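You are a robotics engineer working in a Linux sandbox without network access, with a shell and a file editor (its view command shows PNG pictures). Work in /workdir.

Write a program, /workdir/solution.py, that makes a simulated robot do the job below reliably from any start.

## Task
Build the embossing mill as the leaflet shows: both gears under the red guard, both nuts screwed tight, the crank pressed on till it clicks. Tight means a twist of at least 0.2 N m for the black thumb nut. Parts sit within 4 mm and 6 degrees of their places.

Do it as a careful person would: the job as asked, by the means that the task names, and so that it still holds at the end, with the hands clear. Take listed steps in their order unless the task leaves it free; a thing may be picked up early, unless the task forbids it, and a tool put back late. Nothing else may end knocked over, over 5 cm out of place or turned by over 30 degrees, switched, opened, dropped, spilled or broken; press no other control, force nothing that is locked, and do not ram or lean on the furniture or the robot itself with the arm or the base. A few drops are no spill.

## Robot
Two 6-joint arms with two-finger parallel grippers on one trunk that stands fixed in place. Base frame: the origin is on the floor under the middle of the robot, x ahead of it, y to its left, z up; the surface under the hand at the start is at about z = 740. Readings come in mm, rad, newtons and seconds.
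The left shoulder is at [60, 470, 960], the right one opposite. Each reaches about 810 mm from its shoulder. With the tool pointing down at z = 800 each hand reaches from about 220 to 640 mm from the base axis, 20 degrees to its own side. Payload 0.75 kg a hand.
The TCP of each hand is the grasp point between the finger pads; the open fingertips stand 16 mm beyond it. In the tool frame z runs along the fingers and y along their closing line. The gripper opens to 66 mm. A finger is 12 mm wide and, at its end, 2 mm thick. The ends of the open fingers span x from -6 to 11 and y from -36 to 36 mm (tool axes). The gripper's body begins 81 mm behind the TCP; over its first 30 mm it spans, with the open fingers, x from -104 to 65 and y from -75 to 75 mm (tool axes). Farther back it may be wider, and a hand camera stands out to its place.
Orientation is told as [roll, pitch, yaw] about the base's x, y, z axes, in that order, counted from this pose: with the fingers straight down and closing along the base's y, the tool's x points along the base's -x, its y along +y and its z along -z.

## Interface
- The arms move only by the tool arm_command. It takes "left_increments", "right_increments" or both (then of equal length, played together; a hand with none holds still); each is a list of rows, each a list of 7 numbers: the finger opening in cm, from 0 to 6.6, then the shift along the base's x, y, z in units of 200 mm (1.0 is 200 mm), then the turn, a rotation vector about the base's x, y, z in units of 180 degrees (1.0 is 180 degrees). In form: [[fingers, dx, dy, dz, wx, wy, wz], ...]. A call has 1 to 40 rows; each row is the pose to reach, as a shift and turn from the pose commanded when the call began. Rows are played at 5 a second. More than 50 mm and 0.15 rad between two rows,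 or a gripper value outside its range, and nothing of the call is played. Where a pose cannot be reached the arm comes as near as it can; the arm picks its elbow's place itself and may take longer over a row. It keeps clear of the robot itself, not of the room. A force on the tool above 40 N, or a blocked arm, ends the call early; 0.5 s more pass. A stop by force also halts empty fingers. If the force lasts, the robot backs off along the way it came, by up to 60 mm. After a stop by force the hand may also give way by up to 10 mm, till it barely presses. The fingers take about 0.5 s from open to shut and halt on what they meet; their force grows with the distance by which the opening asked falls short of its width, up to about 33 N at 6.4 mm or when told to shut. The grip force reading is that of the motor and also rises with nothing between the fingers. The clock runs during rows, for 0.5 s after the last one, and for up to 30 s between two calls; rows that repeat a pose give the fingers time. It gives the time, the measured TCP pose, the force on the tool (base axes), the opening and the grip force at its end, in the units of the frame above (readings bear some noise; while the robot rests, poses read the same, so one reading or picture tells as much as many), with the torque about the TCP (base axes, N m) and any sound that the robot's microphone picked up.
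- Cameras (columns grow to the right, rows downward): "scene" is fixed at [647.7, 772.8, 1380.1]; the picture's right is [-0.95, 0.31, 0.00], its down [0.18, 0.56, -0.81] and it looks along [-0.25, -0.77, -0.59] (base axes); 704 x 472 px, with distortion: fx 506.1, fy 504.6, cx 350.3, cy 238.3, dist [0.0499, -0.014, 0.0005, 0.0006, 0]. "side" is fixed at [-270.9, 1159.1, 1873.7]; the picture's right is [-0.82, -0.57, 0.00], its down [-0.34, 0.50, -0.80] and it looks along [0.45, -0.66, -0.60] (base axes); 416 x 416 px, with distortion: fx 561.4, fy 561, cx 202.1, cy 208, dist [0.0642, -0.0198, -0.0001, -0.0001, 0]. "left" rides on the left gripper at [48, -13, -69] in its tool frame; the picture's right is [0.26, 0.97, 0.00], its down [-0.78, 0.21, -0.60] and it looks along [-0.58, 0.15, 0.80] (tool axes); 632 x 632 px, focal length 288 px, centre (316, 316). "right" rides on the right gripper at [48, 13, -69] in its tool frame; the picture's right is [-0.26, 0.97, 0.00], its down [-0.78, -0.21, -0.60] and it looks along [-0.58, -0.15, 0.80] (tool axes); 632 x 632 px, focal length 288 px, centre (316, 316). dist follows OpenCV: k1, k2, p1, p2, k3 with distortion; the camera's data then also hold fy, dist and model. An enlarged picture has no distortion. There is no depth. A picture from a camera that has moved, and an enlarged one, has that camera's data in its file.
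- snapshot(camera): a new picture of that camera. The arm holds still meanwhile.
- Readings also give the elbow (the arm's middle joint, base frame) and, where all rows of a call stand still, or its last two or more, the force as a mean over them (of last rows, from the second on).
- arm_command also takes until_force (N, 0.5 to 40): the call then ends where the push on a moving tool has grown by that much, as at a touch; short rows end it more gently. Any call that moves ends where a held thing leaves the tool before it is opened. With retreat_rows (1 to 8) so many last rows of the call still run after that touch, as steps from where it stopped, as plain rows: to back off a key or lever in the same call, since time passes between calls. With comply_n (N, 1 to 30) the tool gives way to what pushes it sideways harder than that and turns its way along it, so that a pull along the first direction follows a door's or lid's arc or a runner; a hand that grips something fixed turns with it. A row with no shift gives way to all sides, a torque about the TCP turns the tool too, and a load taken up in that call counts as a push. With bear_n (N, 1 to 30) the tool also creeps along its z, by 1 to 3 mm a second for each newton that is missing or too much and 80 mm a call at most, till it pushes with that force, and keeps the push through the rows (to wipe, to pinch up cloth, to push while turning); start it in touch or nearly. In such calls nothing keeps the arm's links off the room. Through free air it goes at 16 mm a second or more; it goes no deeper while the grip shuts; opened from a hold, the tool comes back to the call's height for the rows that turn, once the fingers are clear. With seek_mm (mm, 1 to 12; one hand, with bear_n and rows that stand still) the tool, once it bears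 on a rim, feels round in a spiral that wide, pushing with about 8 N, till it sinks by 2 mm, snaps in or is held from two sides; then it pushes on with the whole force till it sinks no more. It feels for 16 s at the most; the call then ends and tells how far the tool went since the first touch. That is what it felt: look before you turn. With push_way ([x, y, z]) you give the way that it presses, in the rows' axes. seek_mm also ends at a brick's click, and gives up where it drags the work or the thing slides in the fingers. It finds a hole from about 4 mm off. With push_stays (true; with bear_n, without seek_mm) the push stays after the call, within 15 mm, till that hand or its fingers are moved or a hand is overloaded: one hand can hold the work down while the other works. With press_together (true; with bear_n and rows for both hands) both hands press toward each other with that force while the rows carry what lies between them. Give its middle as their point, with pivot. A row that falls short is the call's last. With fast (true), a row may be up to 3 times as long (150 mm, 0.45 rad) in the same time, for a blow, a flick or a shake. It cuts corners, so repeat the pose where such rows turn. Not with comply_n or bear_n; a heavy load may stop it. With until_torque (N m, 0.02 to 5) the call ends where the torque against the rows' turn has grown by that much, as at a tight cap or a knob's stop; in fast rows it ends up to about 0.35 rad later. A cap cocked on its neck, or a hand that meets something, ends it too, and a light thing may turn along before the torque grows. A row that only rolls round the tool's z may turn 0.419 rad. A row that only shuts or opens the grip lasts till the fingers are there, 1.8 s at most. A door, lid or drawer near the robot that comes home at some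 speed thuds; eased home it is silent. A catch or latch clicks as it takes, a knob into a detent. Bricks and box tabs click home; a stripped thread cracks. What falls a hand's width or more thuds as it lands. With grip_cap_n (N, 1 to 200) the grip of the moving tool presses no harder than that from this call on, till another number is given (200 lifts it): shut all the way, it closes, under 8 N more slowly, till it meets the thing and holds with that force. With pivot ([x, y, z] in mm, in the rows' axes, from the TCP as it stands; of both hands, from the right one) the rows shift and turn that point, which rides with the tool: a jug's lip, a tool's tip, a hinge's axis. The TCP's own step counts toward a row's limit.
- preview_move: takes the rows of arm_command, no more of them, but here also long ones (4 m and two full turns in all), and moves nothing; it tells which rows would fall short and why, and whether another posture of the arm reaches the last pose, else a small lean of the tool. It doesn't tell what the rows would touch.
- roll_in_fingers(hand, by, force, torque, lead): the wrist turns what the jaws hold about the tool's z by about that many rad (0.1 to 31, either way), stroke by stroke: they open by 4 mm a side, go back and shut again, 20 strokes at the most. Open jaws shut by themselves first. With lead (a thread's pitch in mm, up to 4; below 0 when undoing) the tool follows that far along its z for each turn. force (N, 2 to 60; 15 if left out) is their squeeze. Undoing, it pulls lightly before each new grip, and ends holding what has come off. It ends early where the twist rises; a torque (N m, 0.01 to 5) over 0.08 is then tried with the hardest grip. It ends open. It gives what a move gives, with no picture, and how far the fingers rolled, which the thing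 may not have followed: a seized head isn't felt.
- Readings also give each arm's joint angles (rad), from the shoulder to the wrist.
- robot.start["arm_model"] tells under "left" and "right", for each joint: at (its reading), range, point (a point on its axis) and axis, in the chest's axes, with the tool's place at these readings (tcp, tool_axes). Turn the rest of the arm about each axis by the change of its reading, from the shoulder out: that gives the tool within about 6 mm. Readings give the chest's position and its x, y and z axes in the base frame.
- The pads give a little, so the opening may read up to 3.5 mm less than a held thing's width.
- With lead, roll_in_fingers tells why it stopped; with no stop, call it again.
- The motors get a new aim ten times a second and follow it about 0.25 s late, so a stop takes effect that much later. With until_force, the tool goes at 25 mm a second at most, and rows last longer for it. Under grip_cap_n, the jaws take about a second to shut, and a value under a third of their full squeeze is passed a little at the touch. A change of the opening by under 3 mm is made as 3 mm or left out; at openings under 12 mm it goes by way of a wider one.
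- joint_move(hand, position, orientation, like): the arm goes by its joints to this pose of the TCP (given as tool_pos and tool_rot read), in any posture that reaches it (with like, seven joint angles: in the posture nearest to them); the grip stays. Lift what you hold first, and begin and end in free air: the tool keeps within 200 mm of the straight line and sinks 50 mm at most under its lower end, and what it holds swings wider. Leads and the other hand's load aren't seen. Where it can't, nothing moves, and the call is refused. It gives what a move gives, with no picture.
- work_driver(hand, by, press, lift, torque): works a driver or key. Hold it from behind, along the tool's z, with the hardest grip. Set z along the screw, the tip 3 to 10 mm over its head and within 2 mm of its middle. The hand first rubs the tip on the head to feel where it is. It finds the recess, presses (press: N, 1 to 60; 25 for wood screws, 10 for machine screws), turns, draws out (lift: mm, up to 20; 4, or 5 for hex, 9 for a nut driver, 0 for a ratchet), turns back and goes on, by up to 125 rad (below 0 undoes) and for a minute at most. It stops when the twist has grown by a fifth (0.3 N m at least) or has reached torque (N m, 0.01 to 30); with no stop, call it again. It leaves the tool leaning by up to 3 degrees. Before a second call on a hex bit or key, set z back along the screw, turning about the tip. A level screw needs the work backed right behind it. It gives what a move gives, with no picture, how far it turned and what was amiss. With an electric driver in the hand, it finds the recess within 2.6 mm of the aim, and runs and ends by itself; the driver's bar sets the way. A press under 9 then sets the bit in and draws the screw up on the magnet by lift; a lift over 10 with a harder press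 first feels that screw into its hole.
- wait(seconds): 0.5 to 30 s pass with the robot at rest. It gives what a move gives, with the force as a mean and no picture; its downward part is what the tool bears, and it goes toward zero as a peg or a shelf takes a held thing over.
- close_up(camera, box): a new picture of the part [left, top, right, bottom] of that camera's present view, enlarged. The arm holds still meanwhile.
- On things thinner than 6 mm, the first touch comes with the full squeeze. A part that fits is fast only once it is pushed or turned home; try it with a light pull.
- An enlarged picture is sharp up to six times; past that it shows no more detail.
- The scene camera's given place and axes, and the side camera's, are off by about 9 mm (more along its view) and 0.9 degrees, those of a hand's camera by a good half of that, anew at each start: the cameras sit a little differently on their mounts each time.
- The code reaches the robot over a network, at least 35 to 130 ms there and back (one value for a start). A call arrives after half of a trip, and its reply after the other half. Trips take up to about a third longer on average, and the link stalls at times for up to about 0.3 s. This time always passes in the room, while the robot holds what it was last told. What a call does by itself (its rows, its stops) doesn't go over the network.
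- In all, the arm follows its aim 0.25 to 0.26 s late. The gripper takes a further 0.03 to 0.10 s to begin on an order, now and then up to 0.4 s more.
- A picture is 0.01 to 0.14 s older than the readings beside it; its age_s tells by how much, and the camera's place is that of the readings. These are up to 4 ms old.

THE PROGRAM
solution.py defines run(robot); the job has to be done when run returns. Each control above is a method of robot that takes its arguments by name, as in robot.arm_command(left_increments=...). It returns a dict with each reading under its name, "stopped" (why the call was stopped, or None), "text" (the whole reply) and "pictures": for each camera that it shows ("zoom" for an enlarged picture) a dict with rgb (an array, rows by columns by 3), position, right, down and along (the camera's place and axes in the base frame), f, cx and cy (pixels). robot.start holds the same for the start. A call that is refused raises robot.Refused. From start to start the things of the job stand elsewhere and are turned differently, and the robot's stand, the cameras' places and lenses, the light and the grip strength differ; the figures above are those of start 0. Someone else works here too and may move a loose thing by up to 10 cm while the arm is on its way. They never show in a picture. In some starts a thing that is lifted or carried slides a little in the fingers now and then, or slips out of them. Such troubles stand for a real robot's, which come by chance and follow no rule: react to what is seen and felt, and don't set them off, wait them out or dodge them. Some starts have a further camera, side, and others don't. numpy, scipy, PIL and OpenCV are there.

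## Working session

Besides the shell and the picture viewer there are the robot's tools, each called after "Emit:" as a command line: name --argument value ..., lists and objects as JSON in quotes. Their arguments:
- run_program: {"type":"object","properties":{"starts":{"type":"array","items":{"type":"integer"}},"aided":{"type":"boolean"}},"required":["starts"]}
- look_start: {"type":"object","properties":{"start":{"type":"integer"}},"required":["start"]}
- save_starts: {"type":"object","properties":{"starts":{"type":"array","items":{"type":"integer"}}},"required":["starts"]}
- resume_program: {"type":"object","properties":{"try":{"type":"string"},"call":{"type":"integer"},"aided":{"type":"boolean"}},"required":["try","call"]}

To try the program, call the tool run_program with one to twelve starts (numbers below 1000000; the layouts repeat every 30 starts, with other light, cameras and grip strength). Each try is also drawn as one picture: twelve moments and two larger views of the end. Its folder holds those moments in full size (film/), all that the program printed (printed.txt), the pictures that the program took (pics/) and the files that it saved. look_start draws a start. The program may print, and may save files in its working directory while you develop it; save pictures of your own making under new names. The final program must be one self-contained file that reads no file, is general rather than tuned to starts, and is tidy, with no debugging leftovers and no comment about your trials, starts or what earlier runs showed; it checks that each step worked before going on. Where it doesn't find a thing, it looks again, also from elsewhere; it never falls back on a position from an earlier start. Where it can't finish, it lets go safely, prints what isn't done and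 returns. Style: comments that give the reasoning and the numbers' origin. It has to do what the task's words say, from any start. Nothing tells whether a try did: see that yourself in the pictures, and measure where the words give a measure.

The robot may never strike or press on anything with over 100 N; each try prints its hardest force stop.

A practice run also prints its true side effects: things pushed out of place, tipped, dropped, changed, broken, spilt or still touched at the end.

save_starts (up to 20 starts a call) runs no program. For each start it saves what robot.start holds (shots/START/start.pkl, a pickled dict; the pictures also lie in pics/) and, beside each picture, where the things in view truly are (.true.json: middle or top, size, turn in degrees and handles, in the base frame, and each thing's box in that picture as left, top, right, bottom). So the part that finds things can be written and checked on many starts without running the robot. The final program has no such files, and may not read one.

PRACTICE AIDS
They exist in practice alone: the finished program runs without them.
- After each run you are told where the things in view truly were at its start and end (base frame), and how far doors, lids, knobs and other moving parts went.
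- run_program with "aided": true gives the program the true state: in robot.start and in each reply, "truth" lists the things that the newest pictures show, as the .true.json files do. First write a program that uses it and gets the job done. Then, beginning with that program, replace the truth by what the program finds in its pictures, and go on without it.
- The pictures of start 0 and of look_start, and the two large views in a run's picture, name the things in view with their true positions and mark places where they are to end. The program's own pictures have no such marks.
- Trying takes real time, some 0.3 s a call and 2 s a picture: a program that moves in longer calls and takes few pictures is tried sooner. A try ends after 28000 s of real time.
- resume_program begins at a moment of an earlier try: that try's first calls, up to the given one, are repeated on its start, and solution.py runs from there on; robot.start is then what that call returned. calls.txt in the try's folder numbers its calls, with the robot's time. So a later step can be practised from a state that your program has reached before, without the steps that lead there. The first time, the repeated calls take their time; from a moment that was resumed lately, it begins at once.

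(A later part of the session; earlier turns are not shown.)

Emit:
run_program --starts '[260,244,246,247,248,249,251,262,268,269]'

```text
start 260: the program ran to its end; ended at 1769 s after 1173 calls; force stops 1, the hardest at 40 N; side effects: none; picture: runs/041_start260/film.png
truly, at the start (base frame, mm): mill base middle [452.0, -113.0, 798.0], turned -107.0 degrees; bronze bearing middle [400.0, 97.0, 755.0], turned 127.0 degrees; bronze bearing middle [601.0, 26.0, 753.0], turned 169.0 degrees; black spacer bearing middle [433.0, 288.0, 763.0], turned -179.0 degrees; black spacer bearing middle [561.0, 68.0, 763.0], turned 96.0 degrees; white top bearing middle [462.0, 223.0, 757.0], turned -172.0 degrees; white top bearing middle [503.0, 147.0, 757.0], turned -110.0 degrees; plain steel roller middle [436.0, -354.0, 769.0], turned -179.0 degrees; engraved brass roller middle [503.0, -361.0, 769.0], turned -179.0 degrees; top plate middle [590.0, -340.0, 760.0], turned -89.0 degrees; feed table middle [574.0, 290.0, 778.0], turned 57.0 degrees; feed table middle [591.0, 187.0, 778.0], turned -29.0 degrees; gear guard middle [401.0, 52.0, 757.0], turned -142.0 degrees; black thumb nut middle [316.0, 81.0, 747.0], turned 140.0 degrees; black thumb nut middle [504.0, 296.0, 755.0], turned 80.0 degrees; crank middle [592.0, -471.0, 758.0], turned 1.0 degrees
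truly, at the end (base frame, mm): mill base middle [300.0, 18.0, 798.0], turned -90.0 degrees; bronze bearing middle [300.0, -36.0, 783.0], turned -90.0 degrees; bronze bearing middle [300.0, 52.0, 783.0], turned 90.0 degrees; black spacer bearing middle [300.0, 52.0, 805.0], turned -90.0 degrees; black spacer bearing middle [300.0, -37.0, 805.0], turned -90.0 degrees; white top bearing middle [300.0, 52.0, 830.0], turned -90.0 degrees; white top bearing middle [300.0, -37.0, 830.0], turned -90.0 degrees; plain steel roller middle [300.0, 14.0, 790.0], turned 0.0 degrees; engraved brass roller middle [299.0, 5.0, 821.0], turned 0.0 degrees; top plate middle [300.0, 8.0, 844.0], turned -90.0 degrees; feed table middle [349.0, 7.0, 775.0], turned -90.0 degrees; feed table middle [250.0, 8.0, 775.0], turned -90.0 degrees; gear guard middle [300.0, 74.0, 794.0], turned -90.0 degrees; black thumb nut middle [282.0, 51.0, 855.0], turned -157.0 degrees; black thumb nut middle [318.0, -36.0, 855.0], turned 168.0 degrees; crank middle [301.0, -80.0, 797.0], turned 0.0 degrees
The embossing mill is built.

start 244: the program ran to its end; ended at 1650 s after 1035 calls; force stops 0; side effects: none; picture: runs/041_start244/film.png
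truly, at the start (base frame, mm): mill base middle [470.0, -26.0, 798.0], turned -65.0 degrees; bronze bearing middle [432.0, 142.0, 755.0], turned -48.0 degrees; bronze bearing middle [513.0, 125.0, 752.0], turned 146.0 degrees; black spacer bearing middle [387.0, 188.0, 750.0], turned 50.0 degrees; black spacer bearing middle [528.0, 402.0, 760.0], turned -47.0 degrees; white top bearing middle [466.0, 248.0, 757.0], turned -37.0 degrees; white top bearing middle [543.0, 316.0, 757.0], turned -55.0 degrees; plain steel roller middle [456.0, -251.0, 769.0], turned 179.0 degrees; engraved brass roller middle [523.0, -261.0, 769.0], turned 179.0 degrees; top plate middle [611.0, -244.0, 760.0], turned -91.0 degrees; feed table middle [727.0, 284.0, 760.0], turned 11.0 degrees; feed table middle [580.0, 235.0, 778.0], turned -83.0 degrees; gear guard middle [687.0, 214.0, 754.0], turned 155.0 degrees; black thumb nut middle [465.0, 375.0, 755.0], turned 130.0 degrees; black thumb nut middle [490.0, 191.0, 755.0], turned -48.0 degrees; crank middle [608.0, -374.0, 758.0], turned -1.0 degrees
truly, at the end (base frame, mm): mill base middle [320.0, 26.0, 798.0], turned -88.0 degrees; bronze bearing middle [322.0, -28.0, 783.0], turned 92.0 degrees; bronze bearing middle [319.0, 60.0, 783.0], turned 92.0 degrees; black spacer bearing middle [319.0, 60.0, 805.0], turned 92.0 degrees; black spacer bearing middle [322.0, -28.0, 805.0], turned -88.0 degrees; white top bearing middle [319.0, 60.0, 830.0], turned -88.0 degrees; white top bearing middle [322.0, -28.0, 830.0], turned -88.0 degrees; plain steel roller middle [320.0, 22.0, 790.0], turned 2.0 degrees; engraved brass roller middle [320.0, 14.0, 821.0], turned 2.0 degrees; top plate middle [321.0, 16.0, 844.0], turned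 -88.0 degrees; feed table middle [271.0, 14.0, 775.0], turned 92.0 degrees; feed table middle [371.0, 18.0, 775.0], turned 92.0 degrees; gear guard middle [318.0, 82.0, 794.0], turned -88.0 degrees; black thumb nut middle [340.0, -27.0, 855.0], turned -174.0 degrees; black thumb nut middle [301.0, 59.0, 855.0], turned -42.0 degrees; crank middle [325.0, -71.0, 797.0], turned 3.0 degrees
The embossing mill is built.

start 246: the program ran to its end; ended at 1493 s after 887 calls; force stops 0; side effects: none; picture: runs/041_start246/film.png
truly, at the start (base frame, mm): mill base middle [605.0, -41.0, 798.0], turned 99.0 degrees; bronze bearing middle [424.0, 162.0, 755.0], turned -40.0 degrees; bronze bearing middle [521.0, 150.0, 755.0], turned 103.0 degrees; black spacer bearing middle [457.0, 263.0, 763.0], turned 128.0 degrees; black spacer bearing middle [635.0, 116.0, 750.0], turned 87.0 degrees; white top bearing middle [322.0, 132.0, 749.0], turned -117.0 degrees; white top bearing middle [561.0, 212.0, 757.0], turned 176.0 degrees; plain steel roller middle [437.0, -302.0, 769.0], turned -170.0 degrees; engraved brass roller middle [504.0, -299.0, 769.0], turned -170.0 degrees; top plate middle [587.0, -265.0, 760.0], turned -80.0 degrees; feed table middle [719.0, 272.0, 760.0], turned -154.0 degrees; feed table middle [584.0, 270.0, 778.0], turned 176.0 degrees; gear guard middle [625.0, 197.0, 797.0], turned -27.0 degrees; black thumb nut middle [439.0, 328.0, 755.0], turned -80.0 degrees; black thumb nut middle [544.0, 386.0, 755.0], turned -16.0 degrees; crank middle [609.0, -394.0, 758.0], turned 10.0 degrees
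truly, at the end (base frame, mm): mill base middle [306.0, 27.0, 798.0], turned -84.0 degrees; bronze bearing middle [303.0, 60.0, 783.0], turned -84.0 degrees; bronze bearing middle [312.0, -27.0, 783.0], turned 96.0 degrees; black spacer bearing middle [312.0, -27.0, 805.0], turned -84.0 degrees; black spacer bearing middle [303.0, 61.0, 805.0], turned 96.0 degrees; white top bearing middle [312.0, -27.0, 830.0], turned -84.0 degrees; white top bearing middle [303.0, 61.0, 830.0], turned -84.0 degrees; plain steel roller middle [307.0, 23.0, 790.0], turned 6.0 degrees; engraved brass roller middle [307.0, 15.0, 821.0], turned 6.0 degrees; top plate middle [308.0, 17.0, 844.0], turned -84.0 degrees; feed table middle [258.0, 12.0, 775.0], turned 96.0 degrees; feed table middle [357.0, 22.0, 775.0], turned 96.0 degrees; gear guard middle [300.0, 83.0, 794.0], turned -84.0 degrees; black thumb nut middle [285.0, 59.0, 855.0], turned -72.0 degrees; black thumb nut middle [330.0, -25.0, 855.0], turned 49.0 degrees; crank middle [317.0, -70.0, 797.0], turned 6.0 degrees
The embossing mill is built.

start 247: the program ran to its end; ended at 1396 s after 886 calls; force stops 0; side effects: none; picture: runs/041_start247/film.png
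truly, at the start (base frame, mm): mill base middle [554.0, 9.0, 798.0], turned 146.0 degrees; bronze bearing middle [316.0, 127.0, 747.0], turned 70.0 degrees; bronze bearing middle [542.0, 323.0, 755.0], turned -77.0 degrees; black spacer bearing middle [461.0, 186.0, 763.0], turned 142.0 degrees; black spacer bearing middle [552.0, 403.0, 760.0], turned 37.0 degrees; white top bearing middle [482.0, 311.0, 757.0], turned 3.0 degrees; white top bearing middle [571.0, 193.0, 757.0], turned -179.0 degrees; plain steel roller middle [467.0, -241.0, 769.0], turned 172.0 degrees; engraved brass roller middle [532.0, -259.0, 769.0], turned 172.0 degrees; top plate middle [621.0, -251.0, 760.0], turned -98.0 degrees; feed table middle [725.0, 364.0, 755.0], turned 81.0 degrees; feed table middle [677.0, 295.0, 778.0], turned 173.0 degrees; gear guard middle [640.0, 169.0, 797.0], turned -88.0 degrees; black thumb nut middle [484.0, 386.0, 755.0], turned -141.0 degrees; black thumb nut middle [591.0, 348.0, 755.0], turned 19.0 degrees; crank middle [603.0, -381.0, 758.0], turned -8.0 degrees
truly, at the end (base frame, mm): mill base middle [315.0, 54.0, 798.0], turned -92.0 degrees; bronze bearing middle [313.0, 0.0, 783.0], turned -92.0 degrees; black spacer bearing middle [313.0, 0.0, 805.0], turned 88.0 degrees; black spacer bearing middle [316.0, 88.0, 805.0], turned 88.0 degrees; white top bearing middle [313.0, 0.0, 830.0], turned 88.0 degrees; white top bearing middle [316.0, 88.0, 830.0], turned -92.0 degrees; plain steel roller middle [315.0, 50.0, 790.0], turned -2.0 degrees; engraved brass roller middle [314.0, 42.0, 821.0], turned 178.0 degrees; top plate middle [314.0, 44.0, 844.0], turned -92.0 degrees; feed table middle [264.0, 45.0, 775.0], turned -92.0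 degrees; feed table middle [364.0, 42.0, 775.0], turned -92.0 degrees; gear guard middle [316.0, 110.0, 794.0], turned -92.0 degrees; black thumb nut middle [331.0, -1.0, 855.0], turned -113.0 degrees; black thumb nut middle [298.0, 88.0, 855.0], turned -15.0 degrees; crank middle [310.0, -43.0, 797.0], turned 177.0 degrees; mill roller board middle [556.0, -293.0, 756.0], turned -98.0 degrees
The embossing mill is built.

start 248: the program ran to its end; ended at 1331 s after 867 calls; force stops 0; side effects: none; picture: runs/041_start248/film.png
truly, at the start (base frame, mm): mill base middle [406.0, 3.0, 798.0], turned 57.0 degrees; bronze bearing middle [305.0, 250.0, 747.0], turned 41.0 degrees; bronze bearing middle [478.0, 209.0, 755.0], turned -173.0 degrees; black spacer bearing middle [389.0, 275.0, 763.0], turned -82.0 degrees; black spacer bearing middle [532.0, 209.0, 763.0], turned 1.0 degrees; white top bearing middle [298.0, 138.0, 749.0], turned -93.0 degrees; white top bearing middle [447.0, 139.0, 757.0], turned -137.0 degrees; plain steel roller middle [401.0, -286.0, 769.0], turned -179.0 degrees; engraved brass roller middle [468.0, -293.0, 769.0], turned -179.0 degrees; top plate middle [555.0, -272.0, 760.0], turned -89.0 degrees; feed table middle [546.0, 439.0, 755.0], turned 10.0 degrees; feed table middle [518.0, 308.0, 778.0], turned -75.0 degrees; gear guard middle [592.0, 217.0, 765.0], turned 105.0 degrees; black thumb nut middle [411.0, 382.0, 755.0], turned -70.0 degrees; black thumb nut middle [473.0, 388.0, 755.0], turned -113.0 degrees; crank middle [557.0, -403.0, 758.0], turned 1.0 degrees
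truly, at the end (base frame, mm): mill base middle [293.0, -12.0, 798.0], turned -87.0 degrees; bronze bearing middle [291.0, 22.0, 783.0], turned 93.0 degrees; bronze bearing middle [295.0, -66.0, 783.0], turned 93.0 degrees; black spacer bearing middle [291.0, 22.0, 805.0], turned -87.0 degrees; black spacer bearing middle [296.0, -67.0, 805.0], turned 93.0 degrees; white top bearing middle [291.0, 22.0, 830.0], turned -87.0 degrees; white top bearing middle [296.0, -66.0, 830.0], turned -87.0 degrees; plain steel roller middle [293.0, -16.0, 790.0], turned -177.0 degrees; engraved brass roller middle [293.0, -24.0, 821.0], turned -177.0 degrees; top plate middle [294.0, -22.0, 844.0], turned -87.0 degrees; feed table middle [243.0, -25.0, 775.0], turned 93.0 degrees; feed table middle [343.0, -20.0, 775.0], turned 93.0 degrees; gear guard middle [289.0, 44.0, 794.0], turned -87.0 degrees; black thumb nut middle [273.0, 21.0, 855.0], turned -63.0 degrees; black thumb nut middle [314.0, -65.0, 855.0], turned 166.0 degrees; crank middle [296.0, -109.0, 797.0], turned -177.0 degrees
The embossing mill is built.

start 249: the program ran to its end; ended at 1416 s after 922 calls; force stops 1, the hardest at 40 N; side effects: none; picture: runs/041_start249/film.png
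truly, at the start (base frame, mm): mill base middle [528.0, -142.0, 798.0], turned 73.0 degrees; bronze bearing middle [429.0, 53.0, 755.0], turned -21.0 degrees; bronze bearing middle [610.0, 121.0, 755.0], turned -155.0 degrees; black spacer bearing middle [392.0, 267.0, 763.0], turned 23.0 degrees; black spacer bearing middle [479.0, 119.0, 763.0], turned 11.0 degrees; white top bearing middle [388.0, 169.0, 757.0], turned 153.0 degrees; white top bearing middle [507.0, 166.0, 757.0], turned 125.0 degrees; plain steel roller middle [406.0, -399.0, 769.0], turned -173.0 degrees; engraved brass roller middle [474.0, -400.0, 769.0], turned -173.0 degrees; top plate middle [558.0, -370.0, 760.0], turned -83.0 degrees; feed table middle [680.0, 233.0, 760.0], turned -22.0 degrees; feed table middle [499.0, 304.0, 770.0], turned 175.0 degrees; gear guard middle [570.0, 106.0, 797.0], turned 176.0 degrees; black thumb nut middle [308.0, 167.0, 747.0], turned -174.0 degrees; black thumb nut middle [508.0, 64.0, 755.0], turned 172.0 degrees; crank middle [573.0, -500.0, 758.0], turned 7.0 degrees
truly, at the end (base frame, mm): mill base middle [278.0, 6.0, 798.0], turned -85.0 degrees; bronze bearing middle [283.0, -48.0, 783.0], turned 95.0 degrees; bronze bearing middle [275.0, 39.0, 783.0], turned 95.0 degrees; black spacer bearing middle [275.0, 40.0, 805.0], turned 95.0 degrees; black spacer bearing middle [283.0, -48.0, 805.0], turned 95.0 degrees; white top bearing middle [275.0, 40.0, 830.0], turned -85.0 degrees; white top bearing middle [283.0, -48.0, 830.0], turned 95.0 degrees; plain steel roller middle [279.0, 2.0, 790.0], turned -175.0 degrees; engraved brass roller middle [279.0, -6.0, 821.0], turned -175.0 degrees; top plate middle [279.0, -4.0, 844.0],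 turned -85.0 degrees; feed table middle [229.0, -8.0, 775.0], turned -85.0 degrees; feed table middle [329.0, 0.0, 775.0], turned 95.0 degrees; gear guard middle [274.0, 62.0, 794.0], turned -85.0 degrees; black thumb nut middle [301.0, -47.0, 855.0], turned -48.0 degrees; black thumb nut middle [257.0, 38.0, 855.0], turned -87.0 degrees; crank middle [285.0, -91.0, 797.0], turned -176.0 degrees
The embossing mill is built.

start 251: the program ran to its end; ended at 1531 s after 946 calls; force stops 0; side effects: none; picture: runs/041_start251/film.png
truly, at the start (base frame, mm): mill base middle [553.0, -4.0, 798.0], turned -108.0 degrees; bronze bearing middle [322.0, 133.0, 747.0], turned -94.0 degrees; bronze bearing middle [552.0, 156.0, 755.0], turned -127.0 degrees; black spacer bearing middle [450.0, 127.0, 760.0], turned -23.0 degrees; black spacer bearing middle [575.0, 343.0, 763.0], turned -124.0 degrees; white top bearing middle [435.0, 251.0, 757.0], turned 69.0 degrees; white top bearing middle [563.0, 415.0, 750.0], turned -55.0 degrees; plain steel roller middle [464.0, -258.0, 769.0], turned 172.0 degrees; engraved brass roller middle [529.0, -277.0, 769.0], turned 172.0 degrees; top plate middle [619.0, -270.0, 760.0], turned -98.0 degrees; feed table middle [673.0, 375.0, 778.0], turned 66.0 degrees; feed table middle [603.0, 246.0, 778.0], turned -163.0 degrees; gear guard middle [707.0, 235.0, 749.0], turned -109.0 degrees; black thumb nut middle [440.0, 206.0, 755.0], turned 105.0 degrees; black thumb nut middle [531.0, 240.0, 755.0], turned -81.0 degrees; crank middle [599.0, -400.0, 758.0], turned -8.0 degrees
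truly, at the end (base frame, mm): mill base middle [330.0, 27.0, 798.0], turned -85.0 degrees; bronze bearing middle [328.0, 61.0, 783.0], turned -85.0 degrees; bronze bearing middle [335.0, -27.0, 783.0], turned -85.0 degrees; black spacer bearing middle [335.0, -27.0, 805.0], turned 95.0 degrees; black spacer bearing middle [328.0, 61.0, 805.0], turned -85.0 degrees; white top bearing middle [335.0, -27.0, 830.0], turned 94.0 degrees; white top bearing middle [328.0, 61.0, 830.0], turned 95.0 degrees; plain steel roller middle [331.0, 23.0, 790.0], turned 5.0 degrees; engraved brass roller middle [331.0, 15.0, 821.0], turned -176.0 degrees; top plate middle [331.0, 18.0, 844.0], turned -85.0 degrees; feed table middle [381.0, 21.0, 775.0], turned -85.0 degrees; feed table middle [281.0, 13.0, 775.0], turned 95.0 degrees; gear guard middle [325.0, 84.0, 794.0], turned -85.0 degrees; black thumb nut middle [352.0, -25.0, 855.0], turned -49.0 degrees; black thumb nut middle [309.0, 59.0, 855.0], turned -133.0 degrees; crank middle [337.0, -70.0, 797.0], turned -176.0 degrees
The embossing mill is built.

start 262: the program ran to its end; ended at 1408 s after 908 calls; force stops 0; side effects: none; picture: runs/041_start262/film.png
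truly, at the start (base frame, mm): mill base middle [549.0, 9.0, 798.0], turned -104.0 degrees; bronze bearing middle [436.0, 253.0, 755.0], turned -38.0 degrees; bronze bearing middle [675.0, 194.0, 753.0], turned 85.0 degrees; black spacer bearing middle [327.0, 143.0, 755.0], turned 12.0 degrees; black spacer bearing middle [516.0, 301.0, 763.0], turned 61.0 degrees; white top bearing middle [471.0, 339.0, 757.0], turned 166.0 degrees; white top bearing middle [573.0, 257.0, 757.0], turned -179.0 degrees; plain steel roller middle [449.0, -262.0, 769.0], turned 167.0 degrees; engraved brass roller middle [512.0, -286.0, 769.0], turned 167.0 degrees; top plate middle [602.0, -287.0, 760.0], turned -103.0 degrees; feed table middle [724.0, 296.0, 755.0], turned -77.0 degrees; feed table middle [580.0, 191.0, 778.0], turned -156.0 degrees; gear guard middle [501.0, 232.0, 797.0], turned -65.0 degrees; black thumb nut middle [278.0, 148.0, 747.0], turned 104.0 degrees; black thumb nut middle [525.0, 350.0, 755.0], turned -97.0 degrees; crank middle [571.0, -414.0, 758.0], turned -13.0 degrees
truly, at the end (base frame, mm): mill base middle [324.0, 31.0, 798.0], turned -88.0 degrees; bronze bearing middle [327.0, -23.0, 783.0], turned -88.0 degrees; bronze bearing middle [323.0, 66.0, 783.0], turned 92.0 degrees; black spacer bearing middle [326.0, -22.0, 805.0], turned -88.0 degrees; black spacer bearing middle [323.0, 66.0, 805.0], turned 92.0 degrees; white top bearing middle [326.0, -23.0, 830.0], turned 92.0 degrees; white top bearing middle [322.0, 66.0, 830.0], turned 92.0 degrees; plain steel roller middle [324.0, 27.0, 790.0], turned 2.0 degrees; engraved brass roller middle [324.0, 19.0, 821.0], turned 3.0 degrees; top plate middle [324.0, 21.0, 844.0], turned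 -88.0 degrees; feed table middle [275.0, 19.0, 775.0], turned 93.0 degrees; feed table middle [375.0, 23.0, 775.0], turned 92.0 degrees; gear guard middle [322.0, 87.0, 794.0], turned -88.0 degrees; black thumb nut middle [344.0, -22.0, 855.0], turned -144.0 degrees; black thumb nut middle [305.0, 64.0, 855.0], turned -117.0 degrees; crank middle [329.0, -66.0, 797.0], turned 3.0 degrees
The embossing mill is built.

start 268: the program ran to its end; ended at 1498 s after 955 calls; force stops 1, the hardest at 40 N; side effects: none; picture: runs/041_start268/film.png
truly, at the start (base frame, mm): mill base middle [423.0, -4.0, 798.0], turned 146.0 degrees; bronze bearing middle [302.0, 161.0, 747.0], turned 14.0 degrees; bronze bearing middle [498.0, 212.0, 755.0], turned 21.0 degrees; black spacer bearing middle [427.0, 416.0, 750.0], turned -66.0 degrees; black spacer bearing middle [514.0, 314.0, 763.0], turned 139.0 degrees; white top bearing middle [418.0, 194.0, 757.0], turned -17.0 degrees; white top bearing middle [544.0, 363.0, 757.0], turned -78.0 degrees; plain steel roller middle [407.0, -276.0, 769.0], turned 178.0 degrees; engraved brass roller middle [473.0, -287.0, 769.0], turned 178.0 degrees; top plate middle [561.0, -271.0, 760.0], turned -92.0 degrees; feed table middle [672.0, 341.0, 760.0], turned -18.0 degrees; feed table middle [670.0, 243.0, 760.0], turned -154.0 degrees; gear guard middle [444.0, 304.0, 797.0], turned 111.0 degrees; black thumb nut middle [370.0, 143.0, 755.0], turned 155.0 degrees; black thumb nut middle [608.0, 128.0, 751.0], turned 20.0 degrees; crank middle [555.0, -402.0, 758.0], turned -2.0 degrees
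truly, at the end (base frame, mm): mill base middle [320.0, 29.0, 798.0], turned -89.0 degrees; bronze bearing middle [321.0, -25.0, 783.0], turned -89.0 degrees; bronze bearing middle [319.0, 64.0, 783.0], turned 91.0 degrees; black spacer bearing middle [319.0, 64.0, 805.0], turned 91.0 degrees; black spacer bearing middle [321.0, -25.0, 805.0], turned -89.0 degrees; white top bearing middle [321.0, -25.0, 830.0], turned -89.0 degrees; white top bearing middle [319.0, 64.0, 830.0], turned -89.0 degrees; plain steel roller middle [320.0, 25.0, 790.0], turned 1.0 degrees; engraved brass roller middle [320.0, 17.0, 821.0], turned 1.0 degrees; top plate middle [320.0, 20.0, 844.0], turned -89.0 degrees; feed table middle [370.0, 20.0, 775.0], turned 91.0 degrees; feed table middle [270.0, 18.0, 775.0], turned 91.0 degrees; gear guard middle [319.0, 86.0, 794.0], turned -89.0 degrees; black thumb nut middle [339.0, -24.0, 855.0], turned -89.0 degrees; black thumb nut middle [301.0, 63.0, 855.0], turned -34.0 degrees; crank middle [320.0, -68.0, 797.0], turned -179.0 degrees
The embossing mill is built.

start 269: the program ran to its end; ended at 1921 s after 1261 calls; force stops 0; side effects: none; picture: runs/041_start269/film.png
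truly, at the start (base frame, mm): mill base middle [502.0, 0.0, 798.0], turned -72.0 degrees; bronze bearing middle [391.0, 149.0, 747.0], turned 144.0 degrees; bronze bearing middle [556.0, 241.0, 755.0], turned -11.0 degrees; black spacer bearing middle [504.0, 371.0, 763.0], turned 131.0 degrees; black spacer bearing middle [576.0, 104.0, 750.0], turned 65.0 degrees; white top bearing middle [538.0, 167.0, 757.0], turned -73.0 degrees; white top bearing middle [585.0, 377.0, 757.0], turned -29.0 degrees; plain steel roller middle [493.0, -254.0, 769.0], turned 161.0 degrees; engraved brass roller middle [553.0, -285.0, 769.0], turned 161.0 degrees; top plate middle [642.0, -296.0, 760.0], turned -109.0 degrees; feed table middle [708.0, 438.0, 760.0], turned 73.0 degrees; feed table middle [718.0, 242.0, 778.0], turned -156.0 degrees; gear guard middle [610.0, 232.0, 797.0], turned -3.0 degrees; black thumb nut middle [415.0, 229.0, 747.0], turned 37.0 degrees; black thumb nut middle [626.0, 321.0, 755.0], turned -109.0 degrees; crank middle [597.0, -419.0, 758.0], turned -19.0 degrees
truly, at the end (base frame, mm): mill base middle [322.0, 33.0, 798.0], turned -81.0 degrees; bronze bearing middle [330.0, -20.0, 783.0], turned 99.0 degrees; bronze bearing middle [317.0, 67.0, 783.0], turned 99.0 degrees; black spacer bearing middle [330.0, -21.0, 805.0], turned -82.0 degrees; black spacer bearing middle [317.0, 67.0, 805.0], turned 99.0 degrees; white top bearing middle [330.0, -21.0, 830.0], turned -81.0 degrees; white top bearing middle [317.0, 67.0, 830.0], turned -81.0 degrees; plain steel roller middle [322.0, 28.0, 790.0], turned 8.0 degrees; engraved brass roller middle [324.0, 21.0, 821.0], turned 8.0 degrees; top plate middle [323.0, 22.0, 844.0], turned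 -81.0 degrees; feed table middle [372.0, 30.0, 775.0], turned 99.0 degrees; feed table middle [274.0, 15.0, 775.0], turned 99.0 degrees; gear guard middle [313.0, 89.0, 794.0], turned -81.0 degrees; black thumb nut middle [348.0, -18.0, 855.0], turned 139.0 degrees; black thumb nut middle [299.0, 64.0, 855.0], turned 23.0 degrees; crank middle [407.0, -57.0, 750.0], turned 32.0 degrees
Stopped, because the crank did not click. Not done: crank.
```

```bash
cd /workdir; cat src/n_fastening.py | sed -n '/def press_crank/,$p'; grep -n "CHECKPOINT" runs/041_start269/log.txt | tail -3; grep -E "PLAN|SETBACK|CHECKPOINT|SAID|FIT " runs/041_start269/log.txt | sed -n '/PLAN crank/,$p' | cut -c1-200 | head -80
```

```text
def press_crank(hands, seat):
    """One hand holds the mill by its top plate; the other pushes on the hub with its shut tips."""
    holder, pusher = sorted(hands.arms, key=lambda arm: apply(inv(hands.base.T), arm.shoulder)[0])
    face = seat.thing.fitted[0, 3] + 23.6      # the hub's outer face, before the push

    def holding():
        return hands.base.T @ by_the_tips((-8, 0, POST_TOP + 1), rot_y(-20 * DEG) @ DOWN @ rot_z(np.pi))

    def pushing(before):
        return hands.base.T @ by_the_tips((face + before, 0, seat.T[2, 3]), rot_y(45 * DEG) @ DOWN, tip_x=7.8)

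    holder.opening = 64
    hands.travel(holder, backed(holding(), 60))
    hands.check_base(holder)
    holder.settle(holding(), 2.5)
    holder.grip(0)
    note('holder', holder.gap, hand_clearance(holding(), 62, hands.things))
    if not 46 < holder.gap < 54:
        raise Setback('the fingers did not close on the top plate')
    hands.busy = None               # it stays where it is while the other arm works
    try:
        pusher.opening = FULL_GAP
        hands.travel(pusher, shifted(pushing(25), UP * 20))
        hands.check_base(pusher)
        pusher.grip(0, 8)
        pusher.settle(pushing(9), 1.5, 3)
        way = hands.base.T[:3, 0]
        holder.resistance = -12 * way
        holder.follow([holder.q], hold=1)
        # Friction in the joints takes about a quarter of each push; the arm stops itself at 40 N.
        for newtons in range(0, 45, 5):
            pusher.resistance = newtons * way
            stopped = pusher.follow([pusher.solve(pushing(-2))])
            note('  PUSH', newtons, apply(inv(hands.base.T) @ pusher.tool(), (7.8, 0, TIP_Z)), pusher.force, pusher.clicks, stopped or '')
            if stopped or pusher.clicks + holder.clicks:
                break
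        pusher.resistance = np.zeros(3)
        pusher.follow(pusher.line(pushing(20)), hold=0)
    finally:
        holder.resistance, pusher.resistance = np.zeros(3), np.zeros(3)
        holder.rest()
        holder.grip(64)
        hands.withdraw(holder, 60)
        hands.park()
        hands.busy = holder
        hands.calibration.loosen(2, 2)
    if not pusher.clicks + holder.clicks:
        raise Setback('the crank did not click')
662:696 CHECKPOINT guard 1068.3 cpu 176 MB 243 
741:780 CHECKPOINT table 1203.8 cpu 204 MB 256 
801:838 CHECKPOINT table 1294.2 cpu 215 MB 256 
838 PLAN crank 5.22 right False [ 601.3 -415.6  750.7] [ 344.8 -200.9  750.0] 
849     SAID arm_command stopped in row 5 (right hand): the held thing left the tool; the commanded pose is now the measured one 
849 SETBACK the arm was stopped on its way  @fill>bring>put_down>travel
858 PLAN crank 1.3 right True [ 574.9 -364.9  757.0] [61.0  0.0 80.4] 
865 SETBACK the fingers did not close on it  @fill>bring>pick>close_on
868 PLAN crank 2.39 right True [ 573.9 -362.9  757.1] [61.0  0.0 80.4] 
870 SETBACK it is not where it was  @fill>bring>pick>check_place
872 PLAN crank 1.78 right True [ 595.1 -363.5  758.9] [61.0  0.0 80.4] 
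874 SETBACK there is no room for the fingers  @fill>bring>pick
876 PLAN crank 3.43 right True [ 595.2 -365.4  754.9] [61.0  0.0 80.4] 
883 SETBACK the fingers did not close on it  @fill>bring>pick>close_on
886 PLAN crank 4.42 right True [ 596.6 -362.1  757.5] [61.0  0.0 80.4] 
888 SETBACK it is not where it was  @fill>bring>pick>check_place
890 PLAN crank 2.76 right True [ 615.4 -362.6  758.9] [61.0  0.0 80.4] 
892 SETBACK there is no room for the fingers  @fill>bring>pick
894 PLAN crank 5.41 right True [ 615.4 -364.7  754.8] [61.0  0.0 80.4] 
901 SETBACK the fingers did not close on it  @fill>bring>pick>close_on
904 PLAN crank 6.46 right True [ 615.9 -361.6  757.2] [61.0  0.0 80.4] 
911 SETBACK the fingers did not close on it  @fill>bring>pick>close_on
914 PLAN crank 3.81 right True [ 631.0 -362.0  758.6] [61.0  0.0 80.4] 
916 SETBACK there is no room for the fingers  @fill>bring>pick
918 PLAN crank 7.49 right True [ 636.0 -365.4  754.2] [61.0  0.0 80.4] 
925 SETBACK the fingers did not close on it  @fill>bring>pick>close_on
928 PLAN crank 8.2 right True [ 636.5 -361.7  757.4] [61.0  0.0 80.4] 
930 SETBACK it is not where it was  @fill>bring>pick>check_place
932 PLAN crank 4.88 right True [ 653.3 -365.2  758.6] [61.0  0.0 80.4] 
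934 SETBACK there is no room for the fingers  @fill>bring>pick
936 PLAN crank 9.1 right True [ 653.0 -367.9  754.5] [61.0  0.0 80.4] 
970 SETBACK the base is not where it was  @fill>bring>fit>check_seat>check_base
998 SETBACK the crank did not click  @fill>fasten>press_crank
1025 SETBACK the crank did not click  @fill>fasten>press_crank
1051 SETBACK the crank did not click  @fill>fasten>press_crank
1076 SETBACK the crank did not click  @fill>fasten>press_crank
1102 SETBACK the crank did not click  @fill>fasten>press_crank
1128 SETBACK the crank did not click  @fill>fasten>press_crank
1154 SETBACK the crank did not click  @fill>fasten>press_crank
1181 SETBACK the crank did not click  @fill>fasten>press_crank
1207 SETBACK the crank did not click  @fill>fasten>press_crank
1234 SETBACK the crank did not click  @fill>fasten>press_crank
1259 SETBACK the crank did not click  @fill>fasten>press_crank
```

```bash
cd /workdir; for d in runs/041_*; do echo "== $d $(grep -c SETBACK $d/log.txt) $(tail -1 $d/log.txt)"; grep -E "SETBACK|FIT " $d/log.txt | cut -c1-130 | head -12; done
```

```text
== runs/041_start244 4 1035 END 1649.8 cpu 325 
207 SETBACK it slipped out of the fingers  @fill>bring>pick>see_held
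348 SETBACK the fingers did not close on it  @fill>bring>pick>close_on
779 SETBACK it is not where it was  @fill>bring>put_down>check_place
903 SETBACK it is not where it was  @fill>bring>pick>check_place
== runs/041_start246 0 887 END 1493.4 cpu 216 
== runs/041_start247 4 886 END 1395.7 cpu 218 
205 SETBACK it is not where it was  @fill>bring>pick>check_place
241 SETBACK there is no room for the fingers  @fill>bring>pick
756 SETBACK the fingers did not close on it  @fill>bring>pick>close_on
761 SETBACK it is not where it was  @fill>bring>pick>check_place
== runs/041_start248 0 867 END 1331.3 cpu 212 
== runs/041_start249 0 922 END 1416.1 cpu 225 
== runs/041_start251 4 946 END 1531.0 cpu 276 
196 SETBACK there is no room for the fingers  @fill>bring>pick
463 SETBACK it is not where it was  @fill>bring>pick>check_place
572 SETBACK there is no room for the fingers  @fill>bring>pick
895 SETBACK the base is not where it was  @fill>bring>fit>check_seat>check_base
== runs/041_start260 6 1173 END 1769.0 cpu 266 
274 SETBACK the arm was stopped on its way  @fill>bring>fit>__init__>travel
296 SETBACK there is no room for the fingers  @fill>bring>pick
300 SETBACK there is no room for the fingers  @fill>bring>pick
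526 SETBACK it is not where it was  @fill>bring>pick>check_place
568 SETBACK it is not where it was  @fill>bring>pick>check_place
664 SETBACK it is not where it was  @fill>bring>pick>check_place
== runs/041_start262 2 908 END 1408.3 cpu 219 
417 SETBACK it is not where it was  @fill>bring>pick>check_place
461 SETBACK the fingers did not close on it  @fill>bring>pick>close_on
== runs/041_start268 1 955 END 1497.8 cpu 260 
825 SETBACK it is not where it was  @fill>bring>pick>check_place
== runs/041_start269 27 1261 END 1921.3 cpu 241 
197 SETBACK there is no room for the fingers  @fill>bring>pick
703 SETBACK it slipped out of the fingers  @fill>bring>pick>see_held
849 SETBACK the arm was stopped on its way  @fill>bring>put_down>travel
865 SETBACK the fingers did not close on it  @fill>bring>pick>close_on
870 SETBACK it is not where it was  @fill>bring>pick>check_place
874 SETBACK there is no room for the fingers  @fill>bring>pick
883 SETBACK the fingers did not close on it  @fill>bring>pick>close_on
888 SETBACK it is not where it was  @fill>bring>pick>check_place
892 SETBACK there is no room for the fingers  @fill>bring>pick
901 SETBACK the fingers did not close on it  @fill>bring>pick>close_on
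911 SETBACK the fingers did not close on it  @fill>bring>pick>close_on
916 SETBACK there is no room for the fingers  @fill>bring>pick
```

```bash
cd /workdir; awk '$1>=838 && $1<=895' runs/041_start269/log.txt | cut -c1-190 | head -75; echo ...; awk '$1>=936 && $1<=1026' runs/041_start269/log.txt | cut -c1-190
```

```text
838 see table 0.81 140 [ 0.2 -0.3 -0.9] [ 0.1  0.1 -0.1] [273.6  18.5 743.9] #342
838 SITS [0.3 0.2 0.0] 0.15 
838 CHECKPOINT table 1294.2 cpu 215 MB 256 
838 PLAN crank 5.22 right False [ 601.3 -415.6  750.7] [ 344.8 -200.9  750.0] 
841 travel [-1.9  3.9 -5.0] [-7.1 -5.7 -6.8 -1.8  6.9 -3.5]  
842 see crank 0.53 185 [0.2 1.8 4.1] [-1.0 -0.0 -0.5] [ 588.3 -376.7  754.9] #343
844 see crank 0.49 190 [-0.3 -0.1  0.7] [ 0.2 -1.4 -0.5] [ 588.0 -376.8  755.6] #344
845 settle [-0.9 -0.7 -0.8] [-0.0  0.2 -0.1] [ 0.9 -0.1 -2.7  0.2 -0.4 -1.7]  
846 gap 19.2 20.0 
848 held 0.6 10 [-1.3 -0.3 -0.7] [-0.4 -0.0  0.5] 19.2 #345
849     SAID arm_command stopped in row 5 (right hand): the held thing left the tool; the commanded pose is now the measured one 
849 travel [-168.1   78.8  -17.1] [-359.8  204.3 -455.6    4.5  216.9 -637.6] stopped in row 5 (right hand): the held thing left the tool; the commanded pose is now the measured one 
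849 SETBACK the arm was stopped on its way  @fill>bring>put_down>travel
853 travel [ 0.6 -3.2 -1.4] [  8.0  -7.0   6.9  -2.0 -11.8   4.7]  
855 SURVEY 1 0 ['crank'] cpu 217
856 travel [-0.3  0.1 -3.5] [-1.8 -9.2  0.8  2.8 -1.9 -5.6]  
858 SURVEY 2 2 [] cpu 218
858 FOUND 
858 PLAN crank 1.3 right True [ 574.9 -364.9  757.0] [61.0  0.0 80.4] 
859 travel [-0.5  0.2  0.6] [-0.8  3.4 -4.1  0.7  2.9  0.3]  
860 see crank 0.52 197 [-0.5  1.8 -1.4] [-1.4  0.7 -0.2] [ 567.8 -324.3  755.9] #346
862 see crank 0.5 200 [0.3 0.3 0.4] [-0.2 -1.1 -0.7] [ 568.0 -324.0  756.2] #347
863 settle [ -7.4   2.5 -22.5] [-0.4  1.6  0.1] [ -8.3 -38.9  -8.5  -0.0  18.6  -3.9]  
864 settle [ -7.5   2.5 -22.0] [-0.4  1.8  0.1] [ -8.3 -38.9  -6.5  -0.0  14.6  -4.9]  
865 gap 0.0 20.0 
865 SETBACK the fingers did not close on it  @fill>bring>pick>close_on
868 PLAN crank 2.39 right True [ 573.9 -362.9  757.1] [61.0  0.0 80.4] 
869 travel [ 0.2 -0.3 -3.2] [ 0.3 -7.2  1.7  0.9  1.9 -0.7]  
870 see crank 0.55 219 [20.2 -0.7  4.4] [3.4 2.2 1.4] [ 588.2 -324.7  760.6] #348
870 SETBACK it is not where it was  @fill>bring>pick>check_place
872 PLAN crank 1.78 right True [ 595.1 -363.5  758.9] [61.0  0.0 80.4] 
873 travel [0.4 0.2 3.0] [-2.3  5.5 -0.4  6.7 -1.3 -6.0]  
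874 see crank 0.57 162 [ 0.2 -1.9 -5.8] [-2.2 -2.7 -0.2] [ 588.4 -326.7  754.8] #349
874 SETBACK there is no room for the fingers  @fill>bring>pick
876 PLAN crank 3.43 right True [ 595.2 -365.4  754.9] [61.0  0.0 80.4] 
877 travel [0.8 0.6 1.9] [-0.5  3.2  0.2 -1.6  2.4  3.5]  
878 see crank 0.52 199 [1.0 2.9 1.4] [-0.6  1.4 -0.7] [ 589.4 -323.8  756.1] #350
880 see crank 0.51 205 [1.3 0.6 1.1] [ 0.5 -1.2 -0.6] [ 590.7 -323.2  757.3] #351
881 settle [ -6.1   1.4 -21.2] [-0.4  1.6  0.0] [ -5.3 -36.9  -4.4  -0.4  13.5  -2.4]  
882 settle [ -6.5   1.4 -20.7] [-0.4  1.6  0.0] [ -5.3 -34.9  -6.4  -0.4  13.5  -2.4]  
883 gap 0.0 20.0 
883 SETBACK the fingers did not close on it  @fill>bring>pick>close_on
886 PLAN crank 4.42 right True [ 596.6 -362.1  757.5] [61.0  0.0 80.4] 
887 travel [-1.1  0.3 -2.9] [-1.5 -4.6 -1.2  1.8 -0.3 -0.7]  
888 see crank 0.56 218 [18.0 -0.6  3.3] [2.3 2.5 1.3] [ 608.7 -323.8  760.6] #352
888 SETBACK it is not where it was  @fill>bring>pick>check_place
890 PLAN crank 2.76 right True [ 615.4 -362.6  758.9] [61.0  0.0 80.4] 
891 travel [-0.4 -1.3  2.5] [ 1.9  8.4 -7.1  0.6  2.3  0.3]  
892 see crank 0.56 159 [ 0.1 -2.0 -5.8] [-2.1 -2.7 -0.2] [ 608.8 -325.9  754.7] #353
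892 SETBACK there is no room for the fingers  @fill>bring>pick
894 PLAN crank 5.41 right True [ 615.4 -364.7  754.8] [61.0  0.0 80.4] 
895 travel [-0.7  0.6  1.6] [ 0.1  4.3 -2.8 -4.2 -1.6  2.6]  
...
936 PLAN crank 9.1 right True [ 653.0 -367.9  754.5] [61.0  0.0 80.4] 
937 travel [0.1 0.3 2.2] [-0.6  3.2  1.1  0.4 -2.7  0.0]  
938 see crank 0.53 194 [1.6 2.9 1.0] [-0.8  0.7 -0.8] [ 654.0 -325.6  755.4] #363
940 see crank 0.5 201 [-0.1  0.3  1.1] [ 0.0 -1.8 -0.9] [ 653.9 -325.3  756.5] #364
941 settle [-3.1  3.5 -7.0] [0.2 0.9 0.2] [ -4.5 -14.4   5.6  -6.9  -6.3   1.0]  
942 settle [-3.2  2.9 -7.1] [0.0 0.8 0.3] [ -4.5 -12.4   1.6  -3.9  -3.3   1.0]  
943 gap 19.2 20.0 
945 held 0.57 10 [ 0.3 -0.3  0.4] [-1.5  0.3  1.3] 19.2 #365
946 travel [-1.1 -0.4 -0.9] [-1.6 -0.4 -1.5 -4.8 -1.5  5.3]  
947 held 0.54 0 [ 0.5  0.2 -2.4] [-1.9 -1.1  0.3] 19.2 #366
948 base 0.9 100 #367
948 room 0.53 2.05 
950 held 0.55 0 [ 0.2  0.1 -0.6] [-1.2  0.1 -0.2] 19.0 #368
950 local 0.85 75 [-0.3 -0.4 -0.2] #369
950   HOVER [ 0.0 -0.2 -1.3] over entry 5.59 left 17.59 [-1.5 -0.8  0.1] [-1.4 -3.1 -4.2] 
952 held 0.56 0 [ 0.1  0.1 -0.3] [-0.6 -0.0 -0.1] 19.0 #370
952 local 0.88 71 [-0.2 -0.3 -0.1] #371
952   HOVER [0.0 0.9 0.3] over entry 3.98 left 15.98 [-0.5 -0.3  0.0] [ 2.3  4.9 -2.4] 
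956 held 0.43 10 [-5.1 -0.1 20.3] [ -3.3 -17.4   2.0] 17.8 #372
956 local 0.82 120 [-0.3  0.1 -0.1] #373
956   DOWN [  0.0  12.2 -19.2] over entry -11.17 left 0.83 [-4.0 14.7  8.3] [ 1.8 -0.4 -3.4] 
959 base 0.79 195 #374
960 see crank 0.1 220 [-3.9  4.6 -1.8] [-2.3 14.0 -0.6] [327.9 -30.3 818.6] #375
961 travel [ 0.4 -0.3 -0.9] [ 1.8 -5.2  6.0  1.6 -8.7 -1.5]  
962 base 0.77 255 #376
963 see crank 0.12 198 [4.0 0.8 0.2] [ 1.3 -3.2 -2.5] [335.8 -34.0 820.6] #377
964 travel [-0.2 -1.4 -3.0] [ 0.8 -4.1 -3.7  0.2  0.2 -0.2]  
965 base 0.76 138 #378
966 see crank 0.09 201 [0.2 7.0 1.2] [ 4.4 -7.0  2.3] [332.2 -27.7 821.6] #379
969 travel [-0.1 -0.8  2.4] [ 0.1  2.3  4.1 -3.6 -3.6 -4.3]  
970 base 0.73 25 #380
970 SETBACK the base is not where it was  @fill>bring>fit>check_seat>check_base
973 travel [-1.0 -0.2 -4.5] [-1.0 -6.6 -4.7 -2.3  4.6 -0.7]  
974 base 0.75 229 #381
975 travel [-1.6 -1.4  0.2] [-5.6 -0.2  1.2  4.0  0.3 -5.2]  
976 base 0.86 79 #382
977 settle [-0.2 -0.4  2.0] [ 0.0 -0.4  0.2] [ -3.9   4.8  -0.7  12.2   1.2 -15.0]  
978 holder 49.7 5.04 
980 travel [0.5 0.1 2.9] [ 0.3  7.9 -3.0 -3.7  1.9  5.6]  
981 base 0.76 238 #383
983 settle [-0.2 -0.6  0.1] [ 0.0 -0.2  0.0] [ 0.1  2.3 -3.9 -3.1  2.6  5.9]  
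985   PUSH 0 [83.5 -0.5 79.4] [-1.9  0.2 -1.0] 0  
986   PUSH 5 [79.6 -1.8 81.5] [ 6.3  4.4 -1.3] 0  
987   PUSH 10 [78.0 -7.7 79.1] [-3.4 -3.9 -3.5] 0  
988   PUSH 15 [71.6 -7.1 83.5] [ 3.8  3.7 -3.6] 0  
989   PUSH 20 [ 70.0 -10.2  83.5] [-1.7 -1.5 -3.2] 0  
990   PUSH 25 [ 64.4 -16.2  84.6] [ 0.8 -1.6 -3.7] 0  
991   PUSH 30 [ 61.8 -18.7  85.1] [ 1.4  0.1 -4.6] 0  
992   PUSH 35 [ 57.5 -22.5  85.7] [-2.4 -3.3 -3.0] 0  
993   PUSH 40 [ 53.0 -24.8  87.9] [ 1.7  1.9 -3.8] 0  
998 SETBACK the crank did not click  @fill>fasten>press_crank
1000 travel [-1.4  1.6 -3.0] [ 1.3 -1.8 -6.9 -5.9 -0.1  8.7]  
1001 base 0.87 73 #384
1002 settle [0.7 0.1 0.5] [-0.2 -0.2  0.1] [ 0.9  2.5 -3.4  0.1  6.6  0.7]  
1003 holder 49.7 5.04 
1005 travel [-0.6  0.0 -1.8] [-1.5 -3.4 -0.8 -0.9  2.3  3.2]  
1006 base 0.76 237 #385
1008 settle [ 0.7 -0.0  1.6] [ 0.0  0.1 -0.0] [ 1.8  2.3  2.9  6.5 -4.0 -8.1]  
1009 settle [-0.3 -1.0 -2.2] [-0.2  0.3  0.0] [ 1.8 -4.7 -0.1  1.5 -2.0 -0.1]  
1010 settle [0.8 0.2 1.6] [ 0.3 -0.2  0.0] [ 1.8  2.3 -0.1 -5.5 -2.0  6.9]  
1012   PUSH 0 [83.3  0.0 78.7] [ 0.5  2.5 -3.4] 0  
1013   PUSH 5 [80.5  0.3 84.5] [2.3 0.0 0.6] 0  
1014   PUSH 10 [77.6 -5.2 80.4] [ 2.0  0.3 -2.7] 0  
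1015   PUSH 15 [71.4 -8.1 86.6] [ 2.0  0.3 -1.3] 0  
1016   PUSH 20 [ 69.6 -10.9  83.3] [-0.8 -0.4 -1.4] 0  
1017   PUSH 25 [ 65.6 -14.6  84.1] [-2.6 -1.6 -2.9] 0  
1018   PUSH 30 [ 61.8 -19.0  84.2] [-2.1 -2.6 -4.8] 0  
1019   PUSH 35 [ 57.1 -22.5  85.5] [ 1.0  0.5 -4.8] 0  
1020   PUSH 40 [ 53.8 -24.6  86.9] [-1.8 -1.4 -2.3] 0  
1025 SETBACK the crank did not click  @fill>fasten>press_crank
```

```bash
cd /workdir; R=runs/041_start269/fit; python3 dev/mont.py 4 400 $R/343.jpg $R/345.jpg $R/346.jpg $R/347.jpg $R/348.jpg $R/349.jpg $R/364.jpg $R/365.jpg $R/366.jpg $R/370.jpg $R/372.jpg $R/375.jpg; grep -n "crank" src/g_kinds.py src/c_models.py
```

```text
src/g_kinds.py:60:        self.least, self.clear = (0.35, 0.43) if name in ('steel', 'brass', 'crank') else (0.42, 0.55)
src/g_kinds.py:144:    Kind('crank', 0.6, across(X, X * 7.0, 20.0, 6.0, 35, 12), spins(X, 24), [Y, -Y], [Y, -Y]),
src/g_kinds.py:196:            + [Seat('crank', (61, 0, brass), 12.0, 0.6, way=X, run=(-8, 4))])
src/c_models.py:4:# toward the crank and z up. Each part's frame has the mill's axes when the part is in place.
src/c_models.py:42:def crank_shape():
src/c_models.py:64:    'crank': crank_shape(),
```

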